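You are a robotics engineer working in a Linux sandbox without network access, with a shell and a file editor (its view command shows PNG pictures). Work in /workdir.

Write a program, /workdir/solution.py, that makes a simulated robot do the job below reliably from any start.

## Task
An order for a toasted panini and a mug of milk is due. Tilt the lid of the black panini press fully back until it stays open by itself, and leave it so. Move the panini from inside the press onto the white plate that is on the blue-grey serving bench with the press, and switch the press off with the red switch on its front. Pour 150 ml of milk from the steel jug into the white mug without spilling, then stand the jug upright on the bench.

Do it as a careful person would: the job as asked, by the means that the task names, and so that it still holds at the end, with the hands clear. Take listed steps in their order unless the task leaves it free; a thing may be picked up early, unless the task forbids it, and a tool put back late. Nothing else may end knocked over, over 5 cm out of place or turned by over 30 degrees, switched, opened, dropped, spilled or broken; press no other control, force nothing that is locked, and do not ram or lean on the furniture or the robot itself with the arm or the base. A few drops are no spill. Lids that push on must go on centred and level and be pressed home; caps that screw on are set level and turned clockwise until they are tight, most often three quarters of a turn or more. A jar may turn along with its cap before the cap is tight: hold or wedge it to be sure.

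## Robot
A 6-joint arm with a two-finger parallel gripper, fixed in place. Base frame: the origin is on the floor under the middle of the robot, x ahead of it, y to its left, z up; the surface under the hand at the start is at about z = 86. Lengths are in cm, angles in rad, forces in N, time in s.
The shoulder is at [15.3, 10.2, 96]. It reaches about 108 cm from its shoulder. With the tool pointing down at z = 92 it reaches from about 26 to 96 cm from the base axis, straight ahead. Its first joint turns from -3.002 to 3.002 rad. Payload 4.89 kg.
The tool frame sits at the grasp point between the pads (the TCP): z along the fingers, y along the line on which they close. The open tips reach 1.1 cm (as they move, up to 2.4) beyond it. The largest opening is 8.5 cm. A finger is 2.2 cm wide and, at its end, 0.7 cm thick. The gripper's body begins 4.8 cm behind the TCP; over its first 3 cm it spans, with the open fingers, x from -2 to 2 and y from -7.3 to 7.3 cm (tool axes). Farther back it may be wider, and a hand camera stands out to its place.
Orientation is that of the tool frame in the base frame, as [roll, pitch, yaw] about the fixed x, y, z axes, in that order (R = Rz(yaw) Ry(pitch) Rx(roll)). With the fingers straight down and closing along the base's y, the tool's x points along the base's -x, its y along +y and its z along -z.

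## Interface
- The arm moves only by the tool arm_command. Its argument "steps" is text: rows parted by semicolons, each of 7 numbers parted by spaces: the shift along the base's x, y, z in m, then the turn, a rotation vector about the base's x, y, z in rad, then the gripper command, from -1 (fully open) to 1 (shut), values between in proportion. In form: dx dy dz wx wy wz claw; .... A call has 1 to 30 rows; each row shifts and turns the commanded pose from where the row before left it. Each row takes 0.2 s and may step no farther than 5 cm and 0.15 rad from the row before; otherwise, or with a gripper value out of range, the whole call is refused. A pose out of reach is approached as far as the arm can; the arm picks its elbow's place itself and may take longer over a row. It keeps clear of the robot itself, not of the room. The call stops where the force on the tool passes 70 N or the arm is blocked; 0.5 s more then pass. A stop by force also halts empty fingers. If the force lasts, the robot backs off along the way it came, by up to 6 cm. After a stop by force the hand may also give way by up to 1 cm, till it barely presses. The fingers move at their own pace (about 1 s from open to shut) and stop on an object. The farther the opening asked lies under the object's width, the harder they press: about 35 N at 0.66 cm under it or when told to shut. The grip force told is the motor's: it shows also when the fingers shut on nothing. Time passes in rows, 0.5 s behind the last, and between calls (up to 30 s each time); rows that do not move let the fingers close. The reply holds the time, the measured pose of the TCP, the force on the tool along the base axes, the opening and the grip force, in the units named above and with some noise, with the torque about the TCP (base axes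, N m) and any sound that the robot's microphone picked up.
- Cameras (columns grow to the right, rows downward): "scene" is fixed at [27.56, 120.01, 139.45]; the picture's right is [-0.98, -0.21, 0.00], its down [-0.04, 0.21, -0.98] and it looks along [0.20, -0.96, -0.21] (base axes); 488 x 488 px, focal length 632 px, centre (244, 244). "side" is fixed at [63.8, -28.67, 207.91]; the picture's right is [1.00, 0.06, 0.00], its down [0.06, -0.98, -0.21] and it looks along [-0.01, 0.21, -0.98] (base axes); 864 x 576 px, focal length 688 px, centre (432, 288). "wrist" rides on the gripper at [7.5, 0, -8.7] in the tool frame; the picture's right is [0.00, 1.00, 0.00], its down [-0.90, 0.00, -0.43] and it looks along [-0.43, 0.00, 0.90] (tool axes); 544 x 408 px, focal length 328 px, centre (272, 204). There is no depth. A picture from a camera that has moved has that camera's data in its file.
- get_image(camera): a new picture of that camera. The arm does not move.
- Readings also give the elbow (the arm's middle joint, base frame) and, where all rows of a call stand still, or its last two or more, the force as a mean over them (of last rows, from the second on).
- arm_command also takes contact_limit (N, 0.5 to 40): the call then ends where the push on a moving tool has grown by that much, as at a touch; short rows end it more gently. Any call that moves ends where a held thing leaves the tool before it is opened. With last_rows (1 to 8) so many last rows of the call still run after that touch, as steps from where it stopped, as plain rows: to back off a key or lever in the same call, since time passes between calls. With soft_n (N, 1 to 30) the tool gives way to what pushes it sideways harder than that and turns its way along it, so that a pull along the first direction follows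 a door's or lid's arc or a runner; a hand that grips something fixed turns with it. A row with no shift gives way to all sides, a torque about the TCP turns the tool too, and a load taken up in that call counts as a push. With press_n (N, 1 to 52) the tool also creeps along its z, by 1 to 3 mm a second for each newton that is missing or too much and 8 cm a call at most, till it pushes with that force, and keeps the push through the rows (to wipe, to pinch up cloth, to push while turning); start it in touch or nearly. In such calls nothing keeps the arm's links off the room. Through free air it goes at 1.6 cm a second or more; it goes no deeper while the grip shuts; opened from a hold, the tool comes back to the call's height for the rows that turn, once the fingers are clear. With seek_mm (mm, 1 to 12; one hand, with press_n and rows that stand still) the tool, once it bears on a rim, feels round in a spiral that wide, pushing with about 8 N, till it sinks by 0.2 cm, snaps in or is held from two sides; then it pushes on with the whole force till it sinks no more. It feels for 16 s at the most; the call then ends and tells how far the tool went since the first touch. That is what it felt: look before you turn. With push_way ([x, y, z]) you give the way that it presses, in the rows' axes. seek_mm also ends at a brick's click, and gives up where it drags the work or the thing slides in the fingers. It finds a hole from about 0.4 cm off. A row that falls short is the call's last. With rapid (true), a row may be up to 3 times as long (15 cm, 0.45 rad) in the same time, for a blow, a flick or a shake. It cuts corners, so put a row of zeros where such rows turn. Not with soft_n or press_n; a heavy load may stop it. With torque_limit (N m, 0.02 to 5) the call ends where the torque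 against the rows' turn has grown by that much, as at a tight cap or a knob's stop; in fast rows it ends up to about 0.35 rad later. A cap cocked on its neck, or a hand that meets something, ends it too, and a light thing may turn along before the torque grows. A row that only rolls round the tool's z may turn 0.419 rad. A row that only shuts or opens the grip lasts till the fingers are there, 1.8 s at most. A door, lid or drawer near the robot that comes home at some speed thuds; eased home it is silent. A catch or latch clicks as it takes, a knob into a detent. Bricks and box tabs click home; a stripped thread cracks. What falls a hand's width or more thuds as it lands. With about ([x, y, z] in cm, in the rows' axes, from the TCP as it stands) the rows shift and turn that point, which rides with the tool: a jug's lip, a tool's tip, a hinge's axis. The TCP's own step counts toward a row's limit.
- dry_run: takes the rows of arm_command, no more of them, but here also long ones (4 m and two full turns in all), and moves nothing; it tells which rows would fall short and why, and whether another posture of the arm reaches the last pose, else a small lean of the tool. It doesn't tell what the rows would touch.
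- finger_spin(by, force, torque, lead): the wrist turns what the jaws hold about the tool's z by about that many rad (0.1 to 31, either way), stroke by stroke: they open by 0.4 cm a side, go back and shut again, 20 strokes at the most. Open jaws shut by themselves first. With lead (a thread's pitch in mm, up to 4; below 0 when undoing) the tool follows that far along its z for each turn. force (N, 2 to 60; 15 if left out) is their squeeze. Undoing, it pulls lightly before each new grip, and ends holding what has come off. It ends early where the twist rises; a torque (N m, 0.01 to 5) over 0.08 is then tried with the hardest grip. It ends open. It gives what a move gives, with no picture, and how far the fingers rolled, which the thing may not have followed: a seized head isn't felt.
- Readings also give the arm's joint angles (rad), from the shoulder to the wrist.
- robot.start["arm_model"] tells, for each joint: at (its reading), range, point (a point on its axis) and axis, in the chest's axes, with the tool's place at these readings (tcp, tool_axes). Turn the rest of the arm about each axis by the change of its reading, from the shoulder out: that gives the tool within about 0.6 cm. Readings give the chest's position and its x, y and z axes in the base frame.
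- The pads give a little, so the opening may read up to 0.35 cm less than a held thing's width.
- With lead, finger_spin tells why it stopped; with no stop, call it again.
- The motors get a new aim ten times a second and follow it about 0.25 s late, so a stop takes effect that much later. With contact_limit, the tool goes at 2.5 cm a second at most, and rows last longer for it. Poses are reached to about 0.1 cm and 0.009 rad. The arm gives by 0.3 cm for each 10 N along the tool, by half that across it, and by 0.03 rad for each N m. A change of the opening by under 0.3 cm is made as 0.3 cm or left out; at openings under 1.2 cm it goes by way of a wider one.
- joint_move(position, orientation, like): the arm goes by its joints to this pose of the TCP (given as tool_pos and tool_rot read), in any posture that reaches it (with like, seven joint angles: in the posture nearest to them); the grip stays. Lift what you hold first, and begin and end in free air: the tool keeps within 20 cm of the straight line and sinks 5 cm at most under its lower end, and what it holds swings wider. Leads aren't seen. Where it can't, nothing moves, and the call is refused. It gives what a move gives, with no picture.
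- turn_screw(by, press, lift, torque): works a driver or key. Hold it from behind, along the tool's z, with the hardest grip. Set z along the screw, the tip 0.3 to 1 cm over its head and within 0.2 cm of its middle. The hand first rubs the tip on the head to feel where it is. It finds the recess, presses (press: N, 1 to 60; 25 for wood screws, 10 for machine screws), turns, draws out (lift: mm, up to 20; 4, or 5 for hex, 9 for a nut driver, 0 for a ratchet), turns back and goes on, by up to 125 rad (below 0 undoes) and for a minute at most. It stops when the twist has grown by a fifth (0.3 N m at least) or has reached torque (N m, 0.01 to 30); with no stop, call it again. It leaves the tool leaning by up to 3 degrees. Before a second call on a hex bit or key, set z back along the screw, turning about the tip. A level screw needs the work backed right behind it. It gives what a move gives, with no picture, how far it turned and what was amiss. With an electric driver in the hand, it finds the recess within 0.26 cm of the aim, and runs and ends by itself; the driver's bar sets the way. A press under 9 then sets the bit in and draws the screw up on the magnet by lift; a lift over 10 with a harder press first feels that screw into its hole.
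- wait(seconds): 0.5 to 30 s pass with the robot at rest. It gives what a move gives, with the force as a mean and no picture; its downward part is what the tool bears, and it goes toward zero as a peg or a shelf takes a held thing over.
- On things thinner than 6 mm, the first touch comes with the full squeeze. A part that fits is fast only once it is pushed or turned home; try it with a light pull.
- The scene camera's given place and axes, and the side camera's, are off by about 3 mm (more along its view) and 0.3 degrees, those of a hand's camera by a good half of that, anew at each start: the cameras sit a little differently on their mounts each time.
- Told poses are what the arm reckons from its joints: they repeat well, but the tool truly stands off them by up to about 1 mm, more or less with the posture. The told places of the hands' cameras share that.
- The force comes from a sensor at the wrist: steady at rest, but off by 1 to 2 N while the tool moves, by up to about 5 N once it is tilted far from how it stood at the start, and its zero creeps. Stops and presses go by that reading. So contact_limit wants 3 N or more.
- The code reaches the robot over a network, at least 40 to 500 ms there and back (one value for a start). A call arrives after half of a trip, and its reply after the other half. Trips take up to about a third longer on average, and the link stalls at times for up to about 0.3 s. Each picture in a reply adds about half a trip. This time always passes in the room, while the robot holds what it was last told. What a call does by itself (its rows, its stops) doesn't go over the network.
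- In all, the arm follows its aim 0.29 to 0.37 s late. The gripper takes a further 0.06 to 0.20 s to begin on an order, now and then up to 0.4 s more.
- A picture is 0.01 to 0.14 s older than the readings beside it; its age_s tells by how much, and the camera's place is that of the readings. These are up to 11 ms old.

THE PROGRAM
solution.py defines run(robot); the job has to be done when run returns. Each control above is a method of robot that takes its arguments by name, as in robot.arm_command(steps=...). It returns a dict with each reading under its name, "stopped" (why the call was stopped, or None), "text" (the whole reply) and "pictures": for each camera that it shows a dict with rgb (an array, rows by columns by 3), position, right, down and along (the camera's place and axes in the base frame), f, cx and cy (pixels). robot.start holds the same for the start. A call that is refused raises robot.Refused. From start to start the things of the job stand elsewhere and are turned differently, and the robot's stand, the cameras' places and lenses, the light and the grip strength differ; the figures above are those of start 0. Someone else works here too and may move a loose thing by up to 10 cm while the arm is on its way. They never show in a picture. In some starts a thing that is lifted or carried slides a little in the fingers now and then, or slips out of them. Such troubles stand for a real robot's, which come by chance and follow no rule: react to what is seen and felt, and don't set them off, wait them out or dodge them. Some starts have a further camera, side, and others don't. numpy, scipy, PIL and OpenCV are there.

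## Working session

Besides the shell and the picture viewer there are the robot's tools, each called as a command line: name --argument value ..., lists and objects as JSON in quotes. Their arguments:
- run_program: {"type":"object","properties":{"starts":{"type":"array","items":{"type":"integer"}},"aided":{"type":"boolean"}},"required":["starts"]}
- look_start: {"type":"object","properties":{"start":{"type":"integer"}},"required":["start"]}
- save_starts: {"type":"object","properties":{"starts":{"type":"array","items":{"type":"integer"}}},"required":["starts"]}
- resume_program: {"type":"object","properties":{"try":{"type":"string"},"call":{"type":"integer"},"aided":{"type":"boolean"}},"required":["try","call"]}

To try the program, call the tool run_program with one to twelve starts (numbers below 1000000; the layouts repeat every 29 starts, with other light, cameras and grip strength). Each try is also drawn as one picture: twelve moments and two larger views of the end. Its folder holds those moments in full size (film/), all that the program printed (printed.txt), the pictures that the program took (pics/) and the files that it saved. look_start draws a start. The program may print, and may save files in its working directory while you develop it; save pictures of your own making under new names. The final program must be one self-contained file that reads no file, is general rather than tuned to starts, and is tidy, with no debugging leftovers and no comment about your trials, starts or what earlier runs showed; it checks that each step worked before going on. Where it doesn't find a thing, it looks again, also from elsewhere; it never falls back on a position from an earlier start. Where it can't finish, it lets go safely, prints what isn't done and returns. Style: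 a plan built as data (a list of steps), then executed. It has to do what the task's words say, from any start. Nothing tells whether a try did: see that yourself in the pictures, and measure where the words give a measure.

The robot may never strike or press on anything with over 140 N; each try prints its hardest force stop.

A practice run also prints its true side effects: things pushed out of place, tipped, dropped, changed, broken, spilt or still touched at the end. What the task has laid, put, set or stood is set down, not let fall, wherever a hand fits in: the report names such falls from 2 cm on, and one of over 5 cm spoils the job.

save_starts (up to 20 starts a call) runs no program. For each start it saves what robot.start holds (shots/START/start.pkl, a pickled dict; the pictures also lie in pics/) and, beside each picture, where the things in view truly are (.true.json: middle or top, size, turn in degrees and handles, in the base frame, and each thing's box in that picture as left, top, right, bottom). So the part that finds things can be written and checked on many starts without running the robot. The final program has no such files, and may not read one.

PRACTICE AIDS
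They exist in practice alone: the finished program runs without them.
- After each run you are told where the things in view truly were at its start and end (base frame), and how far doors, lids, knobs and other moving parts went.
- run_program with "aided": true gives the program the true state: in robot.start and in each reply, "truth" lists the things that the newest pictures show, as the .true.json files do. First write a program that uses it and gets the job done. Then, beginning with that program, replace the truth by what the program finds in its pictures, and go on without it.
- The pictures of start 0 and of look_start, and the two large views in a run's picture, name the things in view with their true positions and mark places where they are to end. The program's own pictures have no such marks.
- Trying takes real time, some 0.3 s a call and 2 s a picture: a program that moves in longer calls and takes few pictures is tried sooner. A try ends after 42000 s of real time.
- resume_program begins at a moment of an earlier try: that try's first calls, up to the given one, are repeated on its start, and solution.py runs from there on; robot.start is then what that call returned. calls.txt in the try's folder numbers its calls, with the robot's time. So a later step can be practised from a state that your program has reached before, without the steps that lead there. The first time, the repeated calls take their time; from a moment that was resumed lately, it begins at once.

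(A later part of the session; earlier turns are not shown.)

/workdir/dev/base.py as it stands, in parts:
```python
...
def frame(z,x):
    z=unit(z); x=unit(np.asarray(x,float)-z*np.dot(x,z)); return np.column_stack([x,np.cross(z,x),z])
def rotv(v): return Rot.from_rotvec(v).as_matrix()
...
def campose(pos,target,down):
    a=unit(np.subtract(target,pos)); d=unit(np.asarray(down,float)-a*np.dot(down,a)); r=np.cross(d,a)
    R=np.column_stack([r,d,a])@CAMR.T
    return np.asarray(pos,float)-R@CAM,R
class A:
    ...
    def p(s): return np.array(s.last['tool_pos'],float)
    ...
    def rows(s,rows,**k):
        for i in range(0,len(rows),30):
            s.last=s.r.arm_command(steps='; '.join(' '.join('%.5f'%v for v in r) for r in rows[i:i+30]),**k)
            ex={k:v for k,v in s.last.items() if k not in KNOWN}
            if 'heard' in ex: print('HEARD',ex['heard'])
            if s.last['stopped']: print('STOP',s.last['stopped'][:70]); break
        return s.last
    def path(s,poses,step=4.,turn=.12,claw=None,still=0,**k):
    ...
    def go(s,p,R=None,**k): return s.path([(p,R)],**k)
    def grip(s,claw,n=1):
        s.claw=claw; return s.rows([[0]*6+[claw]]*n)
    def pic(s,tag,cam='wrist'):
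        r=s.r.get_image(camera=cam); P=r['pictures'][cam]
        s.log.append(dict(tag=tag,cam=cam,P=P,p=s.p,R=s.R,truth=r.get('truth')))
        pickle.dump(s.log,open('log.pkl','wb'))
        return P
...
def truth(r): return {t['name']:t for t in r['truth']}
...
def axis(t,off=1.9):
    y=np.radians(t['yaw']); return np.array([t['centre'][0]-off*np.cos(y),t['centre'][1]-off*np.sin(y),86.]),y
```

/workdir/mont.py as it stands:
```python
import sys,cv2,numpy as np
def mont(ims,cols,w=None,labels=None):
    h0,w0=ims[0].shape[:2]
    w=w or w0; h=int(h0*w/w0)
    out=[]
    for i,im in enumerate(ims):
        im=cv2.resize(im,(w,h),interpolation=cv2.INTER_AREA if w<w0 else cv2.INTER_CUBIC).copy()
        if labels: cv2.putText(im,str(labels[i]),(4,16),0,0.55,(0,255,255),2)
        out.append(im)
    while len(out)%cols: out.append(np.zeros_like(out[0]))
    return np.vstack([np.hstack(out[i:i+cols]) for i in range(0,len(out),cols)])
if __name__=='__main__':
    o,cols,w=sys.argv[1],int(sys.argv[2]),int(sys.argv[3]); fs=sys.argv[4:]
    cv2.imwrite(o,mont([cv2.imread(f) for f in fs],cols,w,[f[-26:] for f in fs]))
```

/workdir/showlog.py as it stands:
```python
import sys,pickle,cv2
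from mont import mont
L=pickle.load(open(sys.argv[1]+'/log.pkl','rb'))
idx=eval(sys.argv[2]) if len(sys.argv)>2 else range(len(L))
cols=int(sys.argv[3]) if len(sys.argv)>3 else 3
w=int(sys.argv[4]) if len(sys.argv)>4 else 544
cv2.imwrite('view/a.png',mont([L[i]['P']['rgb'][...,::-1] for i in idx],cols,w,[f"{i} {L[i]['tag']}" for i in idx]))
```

View /workdir/view/a.png

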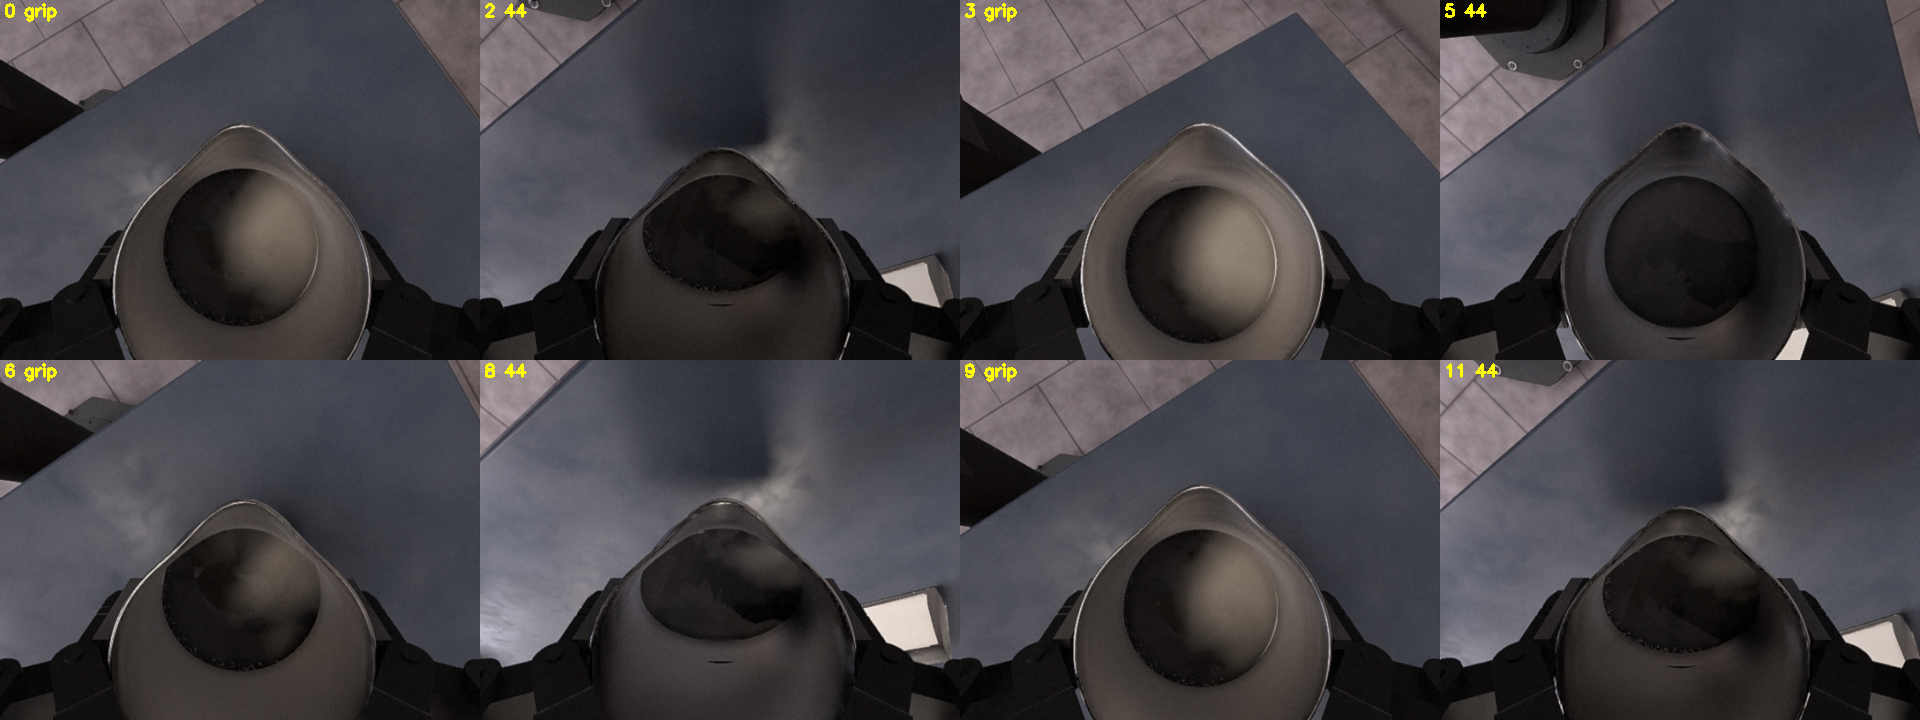

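```bash
cd /workdir; cat > dev/e9.py <<'E'
def run(robot):
    a=A(robot)
    def jug():
        t=truth(a.last).get('steel milk jug'); return t['centre'],t['yaw'],t['tilt']
    T=truth(robot.start); t=T['steel milk jug']
    lim={0:6.3,10:6.5,20:6.9,25:7.15,30:7.4,35:7.6,40:7.8,45:8.1,50:8.5}
    first=True
    for beta,gx,dz in [(b,0,d) for b in (20,30,35,40,45,50) for d in (.15,.5,1.)]+[(40,g,.4) for g in (-.8,-.4,.4,.8)]:
        gz=lim[beta]+dz
        j,jy=axis(t); b=np.radians(beta); GR=frame([np.sin(b),0,-np.cos(b)],[1,0,0]); GP=np.array([-gx,0,gz])
        J=rotv([0,0,jy+np.pi]); p=j+J@GP; R=J@GR; ax=J[:,1]; c=j+[0,0,gz-1.75]
        if first: a.go(p+[0,0,10],R,claw=-1); first=False
        a.go(p+[0,0,1.5],R); a.go(p,contact_limit=3,step=.5); st=bool(a.last['stopped']); p=a.p
        a.grip(1); F0=np.array(a.last['force']); w=a.last['width']
        out=[]
        for ang in (3,6,-3,-6,0):
            Q=rotv(ax*np.radians(ang)); a.go(c+Q@(p-c),Q@R,turn=.03)
            Ts=[]
            for k in range(2): a.last=robot.wait(seconds=.5); Ts.append(a.last['torque'])
            F=np.array(a.last['mean force']); tq=(np.mean(Ts,0)+np.cross((a.p-c)/100,F))@ax
            out.append('%5.2f/%4.1f/%d'%(tq,F[2],jug()[2]))
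        print(beta,gx,'%.2f'%(p[2]-86),st,w,F0,*out)
        a.grip(-1); a.go(a.p+[0,0,2]); t=truth(a.last)['steel milk jug']
E
cat dev/base.py dev/e9.py > solution.py; sed -i "s/print('STOP',s.last\['stopped'\]\[:70\])/pass/" solution.py
```

```text
(no output)
```

run_program --starts '[0]' --aided true

```text
start 0: the program ran to its end; ended at 595 s after 441 calls; force stops 0; side effects: none; picture: runs/011_start0/film.png
truly, at the start (base frame, cm): panini press lid middle [90.4, -2.0, 97.9], turned to 11.5 degrees (shut 0.0, open 100.0); cheese panini middle [88.0, -2.0, 93.6], turned 0.0 degrees; side plate middle [41.2, -28.4, 87.0], turned 139.0 degrees; panini press switch middle [77.9, -13.0, 88.7], turned to 7.0 degrees (shut -7.0, open 7.0); steel milk jug middle [41.7, 26.3, 91.5], turned -33.0 degrees; mug middle [33.7, -6.2, 90.7], turned 98.0 degrees; serving bench top [70.0, -53.3, 86.0], turned -90.0 degrees
truly, at the end (base frame, cm): panini press lid middle [90.4, -2.0, 97.9], turned to 11.5 degrees (shut 0.0, open 100.0); cheese panini middle [88.0, -2.0, 93.6], turned 0.0 degrees; side plate middle [41.2, -28.4, 87.0], turned 139.0 degrees; panini press switch middle [77.9, -13.0, 88.7], turned to 7.0 degrees (shut -7.0, open 7.0); steel milk jug middle [42.7, 26.2, 91.5], turned -33.0 degrees; mug middle [33.7, -6.2, 90.7], turned 98.0 degrees; paper napkin middle [67.1, 30.8, 86.4], its own corners [[59.5, 39.2, 86.4], [58.7, 23.2, 86.4], [74.7, 22.4, 86.4], [75.5, 38.4, 86.4]], 100% lying open; paper napkin middle [67.4, 31.2, 86.3], its own corners [[59.3, 39.0, 86.3], [59.5, 23.0, 86.3], [75.5, 23.3, 86.3], [75.3, 39.3, 86.3]], 100% lying open; paper napkin middle [67.7, 30.8, 86.2], its own corners [[60.0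, 39.1, 86.2], [59.4, 23.1, 86.2], [75.4, 22.5, 86.2], [76.0, 38.5, 86.2]], 100% lying open; paper napkin middle [68.0, 31.2, 86.2], its own corners [[59.7, 38.9, 86.2], [60.3, 22.9, 86.2], [76.3, 23.5, 86.2], [75.7, 39.5, 86.2]], 100% lying open; napkin tray middle [68.0, 31.0, 87.1], turned -90.0 degrees; tongs middle [64.0, -3.6, 87.5], turned -90.0 degrees
truly, parts that move: panini press lid turns from 0 (shut) to 100 (open) degrees: 11.5 at the start, 11.5 to 11.5 on the way, 11.5 at the end; panini press switch turns from -7 (shut) to 7 (open) degrees: 7 at the start, 7 to 7 on the way, 7 at the end
20 0 7.11 False 7.75 [ 1.8 -0.6  1.8] -0.80/10.8/1 -0.65/15.8/2 -0.23/15.8/0  0.19/14.9/0 -0.83/15.9/0
20 0 7.37 False 7.75 [ 0.9 -1.7  1.9] -0.12/ 0.4/0 -0.15/ 3.3/0 -0.19/ 3.4/0 -0.19/ 0.8/0 -0.19/ 2.6/0
20 0 7.88 False 7.68 [ 1.  -2.1  1.1] -0.12/ 0.7/0 -0.18/ 0.8/0 -0.29/ 0.6/0 -0.20/ 0.5/0 -0.23/ 0.2/0
30 0 7.48 False 7.75 [ 2.  -1.5 -0.1] -0.23/ 0.5/0 -0.33/ 0.1/0 -0.02/ 1.2/0  0.35/ 9.6/3 -0.27/ 9.4/0
30 0 7.91 False 7.68 [ 1.6 -0.9  3.9] -0.25/ 3.1/0 -0.22/ 2.2/0 -0.30/ 3.4/0 -0.35/ 4.5/0 -0.31/ 4.1/0
30 0 8.35 False 7.64 [ 1.8 -2.2  1.1] -0.23/ 0.5/0 -0.30/ 3.2/0 -0.24/ 3.9/0 -0.28/ 4.2/0 -0.27/ 6.2/0
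35 0 7.66 True 7.75 [ 2.2 -1.1 -0.2] -0.35/ 0.1/0 -0.34/ 2.3/0 -0.23/ 3.2/0 -0.24/ 4.1/0 -0.32/ 6.4/0
35 0 8.01 False 7.68 [ 2.9 -1.3 -0.6] -0.41/-0.2/0 -0.35/ 1.7/0 -0.27/ 3.3/0 -0.31/ 7.9/0 -0.35/ 6.7/0
35 0 8.66 False 7.6 [ 1.9 -2.2  1. ] -0.32/-0.3/0 -0.36/ 1.9/0 -0.32/ 3.0/0 -0.30/ 4.2/0 -0.26/ 5.5/0
40 0 7.93 False 7.71 [ 2.8 -1.2  0. ] -0.38/ 2.2/0 -0.37/-0.0/0 -0.36/ 0.9/0 -0.31/ 2.9/0 -0.42/ 5.3/0
40 0 8.35 False 7.64 [ 2.2 -1.7  0.2] -0.39/-0.3/0 -0.37/ 0.2/0 -0.35/ 3.1/0 -0.28/ 4.3/0 -0.37/ 6.5/0
40 0 8.75 False 7.6 [ 2.6 -0.5 -0.5] -0.46/-0.4/0 -0.38/ 2.1/0 -0.37/ 0.7/0 -0.27/ 4.1/0 -0.52/ 5.8/0
45 0 8.20 False 7.64 [ 4.  -1.3 -0.4] -0.51/-0.9/0 -0.43/-1.0/0 -0.29/-0.9/0 -0.27/ 1.4/0 -0.33/ 3.2/0
45 0 8.57 False 7.6 [ 3.3 -2.   0.8] -0.36/-0.5/0 -0.44/-0.7/0 -0.35/ 3.3/0 -0.34/ 5.0/0 -0.44/ 5.5/0
45 0 9.08 False 7.52 [ 2.7 -1.5 -0.6] -0.49/-0.8/0 -0.38/ 0.2/0 -0.43/ 3.6/0 -0.34/ 3.8/0 -0.42/ 5.7/0
50 0 8.62 False 7.56 [ 3.3 -1.5 -0.2] -0.48/-0.7/0 -0.49/-0.9/0 -0.44/ 1.6/0 -0.36/ 3.9/0 -0.41/ 5.8/0
50 0 8.92 False 7.52 [ 3.3 -2.1 -0.4] -0.41/-0.8/0 -0.45/-0.7/0 -0.28/ 1.2/0 -0.47/ 7.3/0 -0.47/ 6.6/0
50 0 9.48 False 7.45 [ 1.8 -1.1  1.9] -0.41/ 2.7/0 -0.48/ 3.7/0 -0.32/ 4.4/0 -0.37/ 3.4/0 -0.53/ 5.8/0
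40 -0.8 8.15 False 7.52 [ 3.2 -1.2 -0.4] -0.49/-0.7/0 -0.34/ 0.9/0 -0.31/ 3.4/0  0.17/ 6.9/2 -0.43/10.0/0
40 -0.4 8.16 False 7.6 [ 2.7 -1.2 -1.1] -0.32/ 0.1/0 -0.32/ 2.3/0 -0.31/ 3.4/0 -0.39/ 5.1/0 -0.34/ 5.6/0
40 0.4 8.15 False 7.64 [ 2.4 -1.9  0.6] -0.42/-0.6/0 -0.38/-0.4/0 -0.31/ 0.3/0 -0.33/ 3.3/0 -0.31/ 3.2/0
40 0.8 8.15 False 7.6 [ 2.7 -1.2 -0.6] -0.38/-0.2/0 -0.42/ 2.8/0 -0.28/ 4.2/0 -0.29/ 6.3/0 -0.48/ 6.1/0
```

```bash
cd /workdir; cat runs/011_start0/printed.txt
```

```text
20 0 7.11 False 7.75 [ 1.8 -0.6  1.8] -0.80/10.8/1 -0.65/15.8/2 -0.23/15.8/0  0.19/14.9/0 -0.83/15.9/0
20 0 7.37 False 7.75 [ 0.9 -1.7  1.9] -0.12/ 0.4/0 -0.15/ 3.3/0 -0.19/ 3.4/0 -0.19/ 0.8/0 -0.19/ 2.6/0
20 0 7.88 False 7.68 [ 1.  -2.1  1.1] -0.12/ 0.7/0 -0.18/ 0.8/0 -0.29/ 0.6/0 -0.20/ 0.5/0 -0.23/ 0.2/0
30 0 7.48 False 7.75 [ 2.  -1.5 -0.1] -0.23/ 0.5/0 -0.33/ 0.1/0 -0.02/ 1.2/0  0.35/ 9.6/3 -0.27/ 9.4/0
30 0 7.91 False 7.68 [ 1.6 -0.9  3.9] -0.25/ 3.1/0 -0.22/ 2.2/0 -0.30/ 3.4/0 -0.35/ 4.5/0 -0.31/ 4.1/0
30 0 8.35 False 7.64 [ 1.8 -2.2  1.1] -0.23/ 0.5/0 -0.30/ 3.2/0 -0.24/ 3.9/0 -0.28/ 4.2/0 -0.27/ 6.2/0
35 0 7.66 True 7.75 [ 2.2 -1.1 -0.2] -0.35/ 0.1/0 -0.34/ 2.3/0 -0.23/ 3.2/0 -0.24/ 4.1/0 -0.32/ 6.4/0
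35 0 8.01 False 7.68 [ 2.9 -1.3 -0.6] -0.41/-0.2/0 -0.35/ 1.7/0 -0.27/ 3.3/0 -0.31/ 7.9/0 -0.35/ 6.7/0
35 0 8.66 False 7.6 [ 1.9 -2.2  1. ] -0.32/-0.3/0 -0.36/ 1.9/0 -0.32/ 3.0/0 -0.30/ 4.2/0 -0.26/ 5.5/0
40 0 7.93 False 7.71 [ 2.8 -1.2  0. ] -0.38/ 2.2/0 -0.37/-0.0/0 -0.36/ 0.9/0 -0.31/ 2.9/0 -0.42/ 5.3/0
40 0 8.35 False 7.64 [ 2.2 -1.7  0.2] -0.39/-0.3/0 -0.37/ 0.2/0 -0.35/ 3.1/0 -0.28/ 4.3/0 -0.37/ 6.5/0
40 0 8.75 False 7.6 [ 2.6 -0.5 -0.5] -0.46/-0.4/0 -0.38/ 2.1/0 -0.37/ 0.7/0 -0.27/ 4.1/0 -0.52/ 5.8/0
45 0 8.20 False 7.64 [ 4.  -1.3 -0.4] -0.51/-0.9/0 -0.43/-1.0/0 -0.29/-0.9/0 -0.27/ 1.4/0 -0.33/ 3.2/0
45 0 8.57 False 7.6 [ 3.3 -2.   0.8] -0.36/-0.5/0 -0.44/-0.7/0 -0.35/ 3.3/0 -0.34/ 5.0/0 -0.44/ 5.5/0
45 0 9.08 False 7.52 [ 2.7 -1.5 -0.6] -0.49/-0.8/0 -0.38/ 0.2/0 -0.43/ 3.6/0 -0.34/ 3.8/0 -0.42/ 5.7/0
50 0 8.62 False 7.56 [ 3.3 -1.5 -0.2] -0.48/-0.7/0 -0.49/-0.9/0 -0.44/ 1.6/0 -0.36/ 3.9/0 -0.41/ 5.8/0
50 0 8.92 False 7.52 [ 3.3 -2.1 -0.4] -0.41/-0.8/0 -0.45/-0.7/0 -0.28/ 1.2/0 -0.47/ 7.3/0 -0.47/ 6.6/0
50 0 9.48 False 7.45 [ 1.8 -1.1  1.9] -0.41/ 2.7/0 -0.48/ 3.7/0 -0.32/ 4.4/0 -0.37/ 3.4/0 -0.53/ 5.8/0
40 -0.8 8.15 False 7.52 [ 3.2 -1.2 -0.4] -0.49/-0.7/0 -0.34/ 0.9/0 -0.31/ 3.4/0  0.17/ 6.9/2 -0.43/10.0/0
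40 -0.4 8.16 False 7.6 [ 2.7 -1.2 -1.1] -0.32/ 0.1/0 -0.32/ 2.3/0 -0.31/ 3.4/0 -0.39/ 5.1/0 -0.34/ 5.6/0
40 0.4 8.15 False 7.64 [ 2.4 -1.9  0.6] -0.42/-0.6/0 -0.38/-0.4/0 -0.31/ 0.3/0 -0.33/ 3.3/0 -0.31/ 3.2/0
40 0.8 8.15 False 7.6 [ 2.7 -1.2 -0.6] -0.38/-0.2/0 -0.42/ 2.8/0 -0.28/ 4.2/0 -0.29/ 6.3/0 -0.48/ 6.1/0
```

```bash
cd /workdir; cat > dev/e10.py <<'E'
def run(robot):
    a=A(robot); T=truth(robot.start)
    def jug():
        t=truth(a.last).get('steel milk jug'); return t and (t['centre'],t['yaw'],t['tilt'])
    def find(n):
        return axis(truth(a.last)[n])
    j,jy=axis(T['steel milk jug']); m,my=axis(T['mug'])
    b=np.radians(20); GR=frame([np.sin(b),0,-np.cos(b)],[1,0,0]); GP=np.array([0,0,7.]); LIP=np.array([4.25,0,11])
    def tool(base,az,tilt=0):
        J=rotv([0,0,az])@rotv([0,np.radians(tilt),0]); return base+J@GP,J@GR
    def pour(az,tilt,inn=1.9,h=2.2):
        J=rotv([0,0,az])@rotv([0,np.radians(tilt),0]); u=np.array([np.cos(az),np.sin(az),0])
        k=np.clip((tilt-15)/28,0,1)
        lip=m-u*(3.9+1.0-(inn+1.0)*k)+[0,0,9.5+h+(1-k)*1.]
        return lip+J@(GP-LIP),J@GR
    def F(s=1.5):
        a.last=robot.wait(seconds=s); return a.last['mean force'][2]
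    def take():
        p,R=tool(j,jy+np.pi); a.go(p+[0,0,10],R,claw=-1); a.go(p+[0,0,1.5]); a.go(p-[0,0,.5],contact_limit=3,step=.25); GP[2]=a.p[2]-86; a.grip(1); print('take',GP[2],a.last['force'],a.last['width'],jug())
    def dropweigh(tag):
        a.go(tool(j,jy+np.pi)[0]+[0,0,.35],step=.3); F(1); f0=F(); a.grip(-1); F(1); f1=F(); print('WEIGHT',tag,round(f1-f0,2),jug())
    def views(tag,c,azs):
        for off in azs:
            p,R=campose(c+off,c+[1.5,0,6],[1,0,0]); a.go(p,R); a.pic(tag)
    JV=([0,0,27],[5,0,26.5],[0,-5,26.5]); MV=([0,0,25],[6,0,24.5],[0,6,24.5])
    take(); a.go(a.p+[0,0,1],step=.5); dropweigh('full'); a.go(a.p+[0,0,10]); views('jug 0',j,JV)
    az=AZ
    for top in TOPS:
        j,jy=find('steel milk jug'); take(); a.pic('grip')
        a.go(a.p+[0,0,3],step=.6); a.go(*pour(az,0),step=2,turn=.08)
        a.path([pour(az,t) for t in range(0,41,2)]); a.pic('40'); print('40',jug())
        a.path([pour(az,t) for t in np.arange(41,top+.1,1)]); a.pic('top %d'%top)
        print('hold',top,[(F(.5),a.last['clock']) for k in range(5)],F(3),F(3),jug()); a.pic('end %d'%top)
        a.path([pour(az,t) for t in np.arange(top,-.1,-2)]+[pour(az,0)]); print('up',jug())
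        p,R=tool(j,jy+np.pi); a.go(p+[0,0,3],R,step=2,turn=.08); dropweigh(top); a.go(a.p+[0,0,10])
        views('mug %d'%top,m,MV); views('jug %d'%top,j,JV)
AZ=np.radians(-135); TOPS=(56,62,67,72,77)
E
cat dev/base.py dev/e10.py > solution.py; sed -i "s/print('STOP',s.last\['stopped'\]\[:70\])/pass/" solution.py
```

```text
(no output)
```

run_program --starts '[0]' --aided true

```text
start 0: the program ran to its end; ended at 426 s after 224 calls; force stops 0; side effects: spilled 145 ml or g; mug was pushed out of place; something was spilt; picture: runs/012_start0/film.png
truly, at the start (base frame, cm): panini press lid middle [90.4, -2.0, 97.9], turned to 11.5 degrees (shut 0.0, open 100.0); cheese panini middle [88.0, -2.0, 93.6], turned 0.0 degrees; side plate middle [41.2, -28.4, 87.0], turned 139.0 degrees; panini press switch middle [77.9, -13.0, 88.7], turned to 7.0 degrees (shut -7.0, open 7.0); steel milk jug middle [41.7, 26.3, 91.5], turned -33.0 degrees; mug middle [33.7, -6.2, 90.7], turned 98.0 degrees; serving bench top [70.0, -53.3, 86.0], turned -90.0 degrees
truly, at the end (base frame, cm): panini press lid middle [90.4, -2.0, 97.9], turned to 11.5 degrees (shut 0.0, open 100.0); cheese panini middle [88.0, -2.0, 93.6], turned 0.0 degrees; side plate middle [41.2, -28.4, 87.0], turned 139.0 degrees; panini press switch middle [77.9, -13.0, 88.7], turned to 7.0 degrees (shut -7.0, open 7.0); steel milk jug middle [40.9, 27.0, 91.5], turned -32.0 degrees; mug middle [45.1, -10.3, 90.7], turned 106.0 degrees; paper napkin middle [67.1, 30.8, 86.4], its own corners [[59.5, 39.2, 86.4], [58.7, 23.2, 86.4], [74.7, 22.4, 86.4], [75.5, 38.4, 86.4]], 100% lying open; paper napkin middle [67.4, 31.2, 86.3], its own corners [[59.3, 39.0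, 86.3], [59.5, 23.0, 86.3], [75.5, 23.3, 86.3], [75.3, 39.3, 86.3]], 100% lying open; paper napkin middle [67.7, 30.8, 86.2], its own corners [[60.0, 39.1, 86.2], [59.4, 23.1, 86.2], [75.4, 22.5, 86.2], [76.0, 38.5, 86.2]], 100% lying open; paper napkin middle [68.0, 31.2, 86.2], its own corners [[59.7, 38.9, 86.2], [60.3, 22.9, 86.2], [76.3, 23.5, 86.2], [75.7, 39.5, 86.2]], 100% lying open; napkin tray middle [68.0, 31.0, 87.1], turned -90.0 degrees; tongs middle [64.0, -3.6, 87.5], turned -90.0 degrees
truly, parts that move: panini press lid turns from 0 (shut) to 100 (open) degrees: 11.5 at the start, 11.5 to 11.5 on the way, 11.5 at the end; panini press switch turns from -7 (shut) to 7 (open) degrees: 7 at the start, 7 to 7 on the way, 7 at the end
take 6.829999999999998 [3.3, -0.4, 8.8] 7.75 ([41.7, 26.4, 91.5], -33.0, 0)
WEIGHT full 3.97 ([41.6, 26.5, 91.5], -33.0, 0)
take 6.739999999999995 [-1.0, -2.6, 15.9] 7.75 ([41.6, 26.6, 91.5], -33.0, 0)
40 ([41.5, -0.4, 97.1], 46.0, 39)
hold 56 [(-4.09, 55.0), (-4.11, 56.1), (-4.11, 57.4), (-4.11, 58.6), (-4.1, 59.8)] -4.06 -4.05 ([41.3, -0.8, 99.3], 46.0, 56)
up ([41.7, -0.3, 92.8], 45.0, 0)
WEIGHT 56 0.61 ([41.5, 26.6, 91.5], -32.0, 0)
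take 6.790000000000006 [3.7, -0.9, 7.1] 7.75 ([41.4, 26.7, 91.5], -32.0, 0)
40 ([41.6, -0.5, 97.0], 45.0, 40)
hold 62 [(-3.42, 130.2), (-3.35, 131.4), (-3.29, 132.6), (-3.26, 133.8), (-3.25, 135.0)] -3.23 -3.22 ([41.0, -1.0, 100.1], 45.0, 62)
up ([41.7, -0.4, 92.8], 45.0, 0)
WEIGHT 62 1.47 ([41.3, 26.7, 91.5], -32.0, 0)
take 6.719999999999999 [4.4, -0.3, 9.9] 7.75 ([41.3, 26.8, 91.5], -32.0, 0)
40 ([41.6, -0.5, 97.0], 45.0, 39)
hold 67 [(-3.44, 208.7), (-3.36, 209.9), (-3.34, 211.1), (-3.29, 212.3), (-3.26, 213.5)] -3.22 -3.17 ([40.9, -1.1, 100.8], 44.0, 67)
up ([41.7, -0.4, 92.7], 45.0, 0)
WEIGHT 67 -1.04 ([41.1, 26.8, 91.5], -32.0, 0)
take 6.760000000000005 [3.2, -2.5, 9.3] 7.75 ([41.1, 26.9, 91.5], -32.0, 0)
40 ([41.5, -0.5, 97.1], 45.0, 40)
hold 72 [(-3.15, 289.4), (-3.12, 290.7), (-3.09, 291.9), (-3.09, 293.1), (-3.07, 294.3)] -3.08 -3.07 ([40.7, -1.4, 101.5], 45.0, 72)
up ([41.7, -0.3, 92.8], 45.0, 0)
WEIGHT 72 -0.05 ([41.0, 26.9, 91.5], -32.0, 0)
take 6.829999999999998 [-0.3, -1.5, 10.5] 7.75 ([40.9, 27.0, 91.5], -32.0, 0)
40 ([41.5, -0.6, 97.2], 46.0, 40)
hold 77 [(-3.06, 372.3), (-3.02, 373.6), (-3.01, 374.7), (-2.98, 375.9), (-3.01, 377.1)] -3.0 -2.93 ([40.3, -1.7, 102.1], 46.0, 77)
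up ([41.7, -0.4, 92.8], 45.0, 0)
WEIGHT 77 1.04 ([40.9, 27.0, 91.5], -32.0, 0)
```

```bash
cd /workdir; python3 showlog.py runs/012_start0 '[3,4,5,6,7,8,10,11,25,26,27,28,30,31,35,36,37,38,40,41]' 5 390
```

```text
(no output)
```

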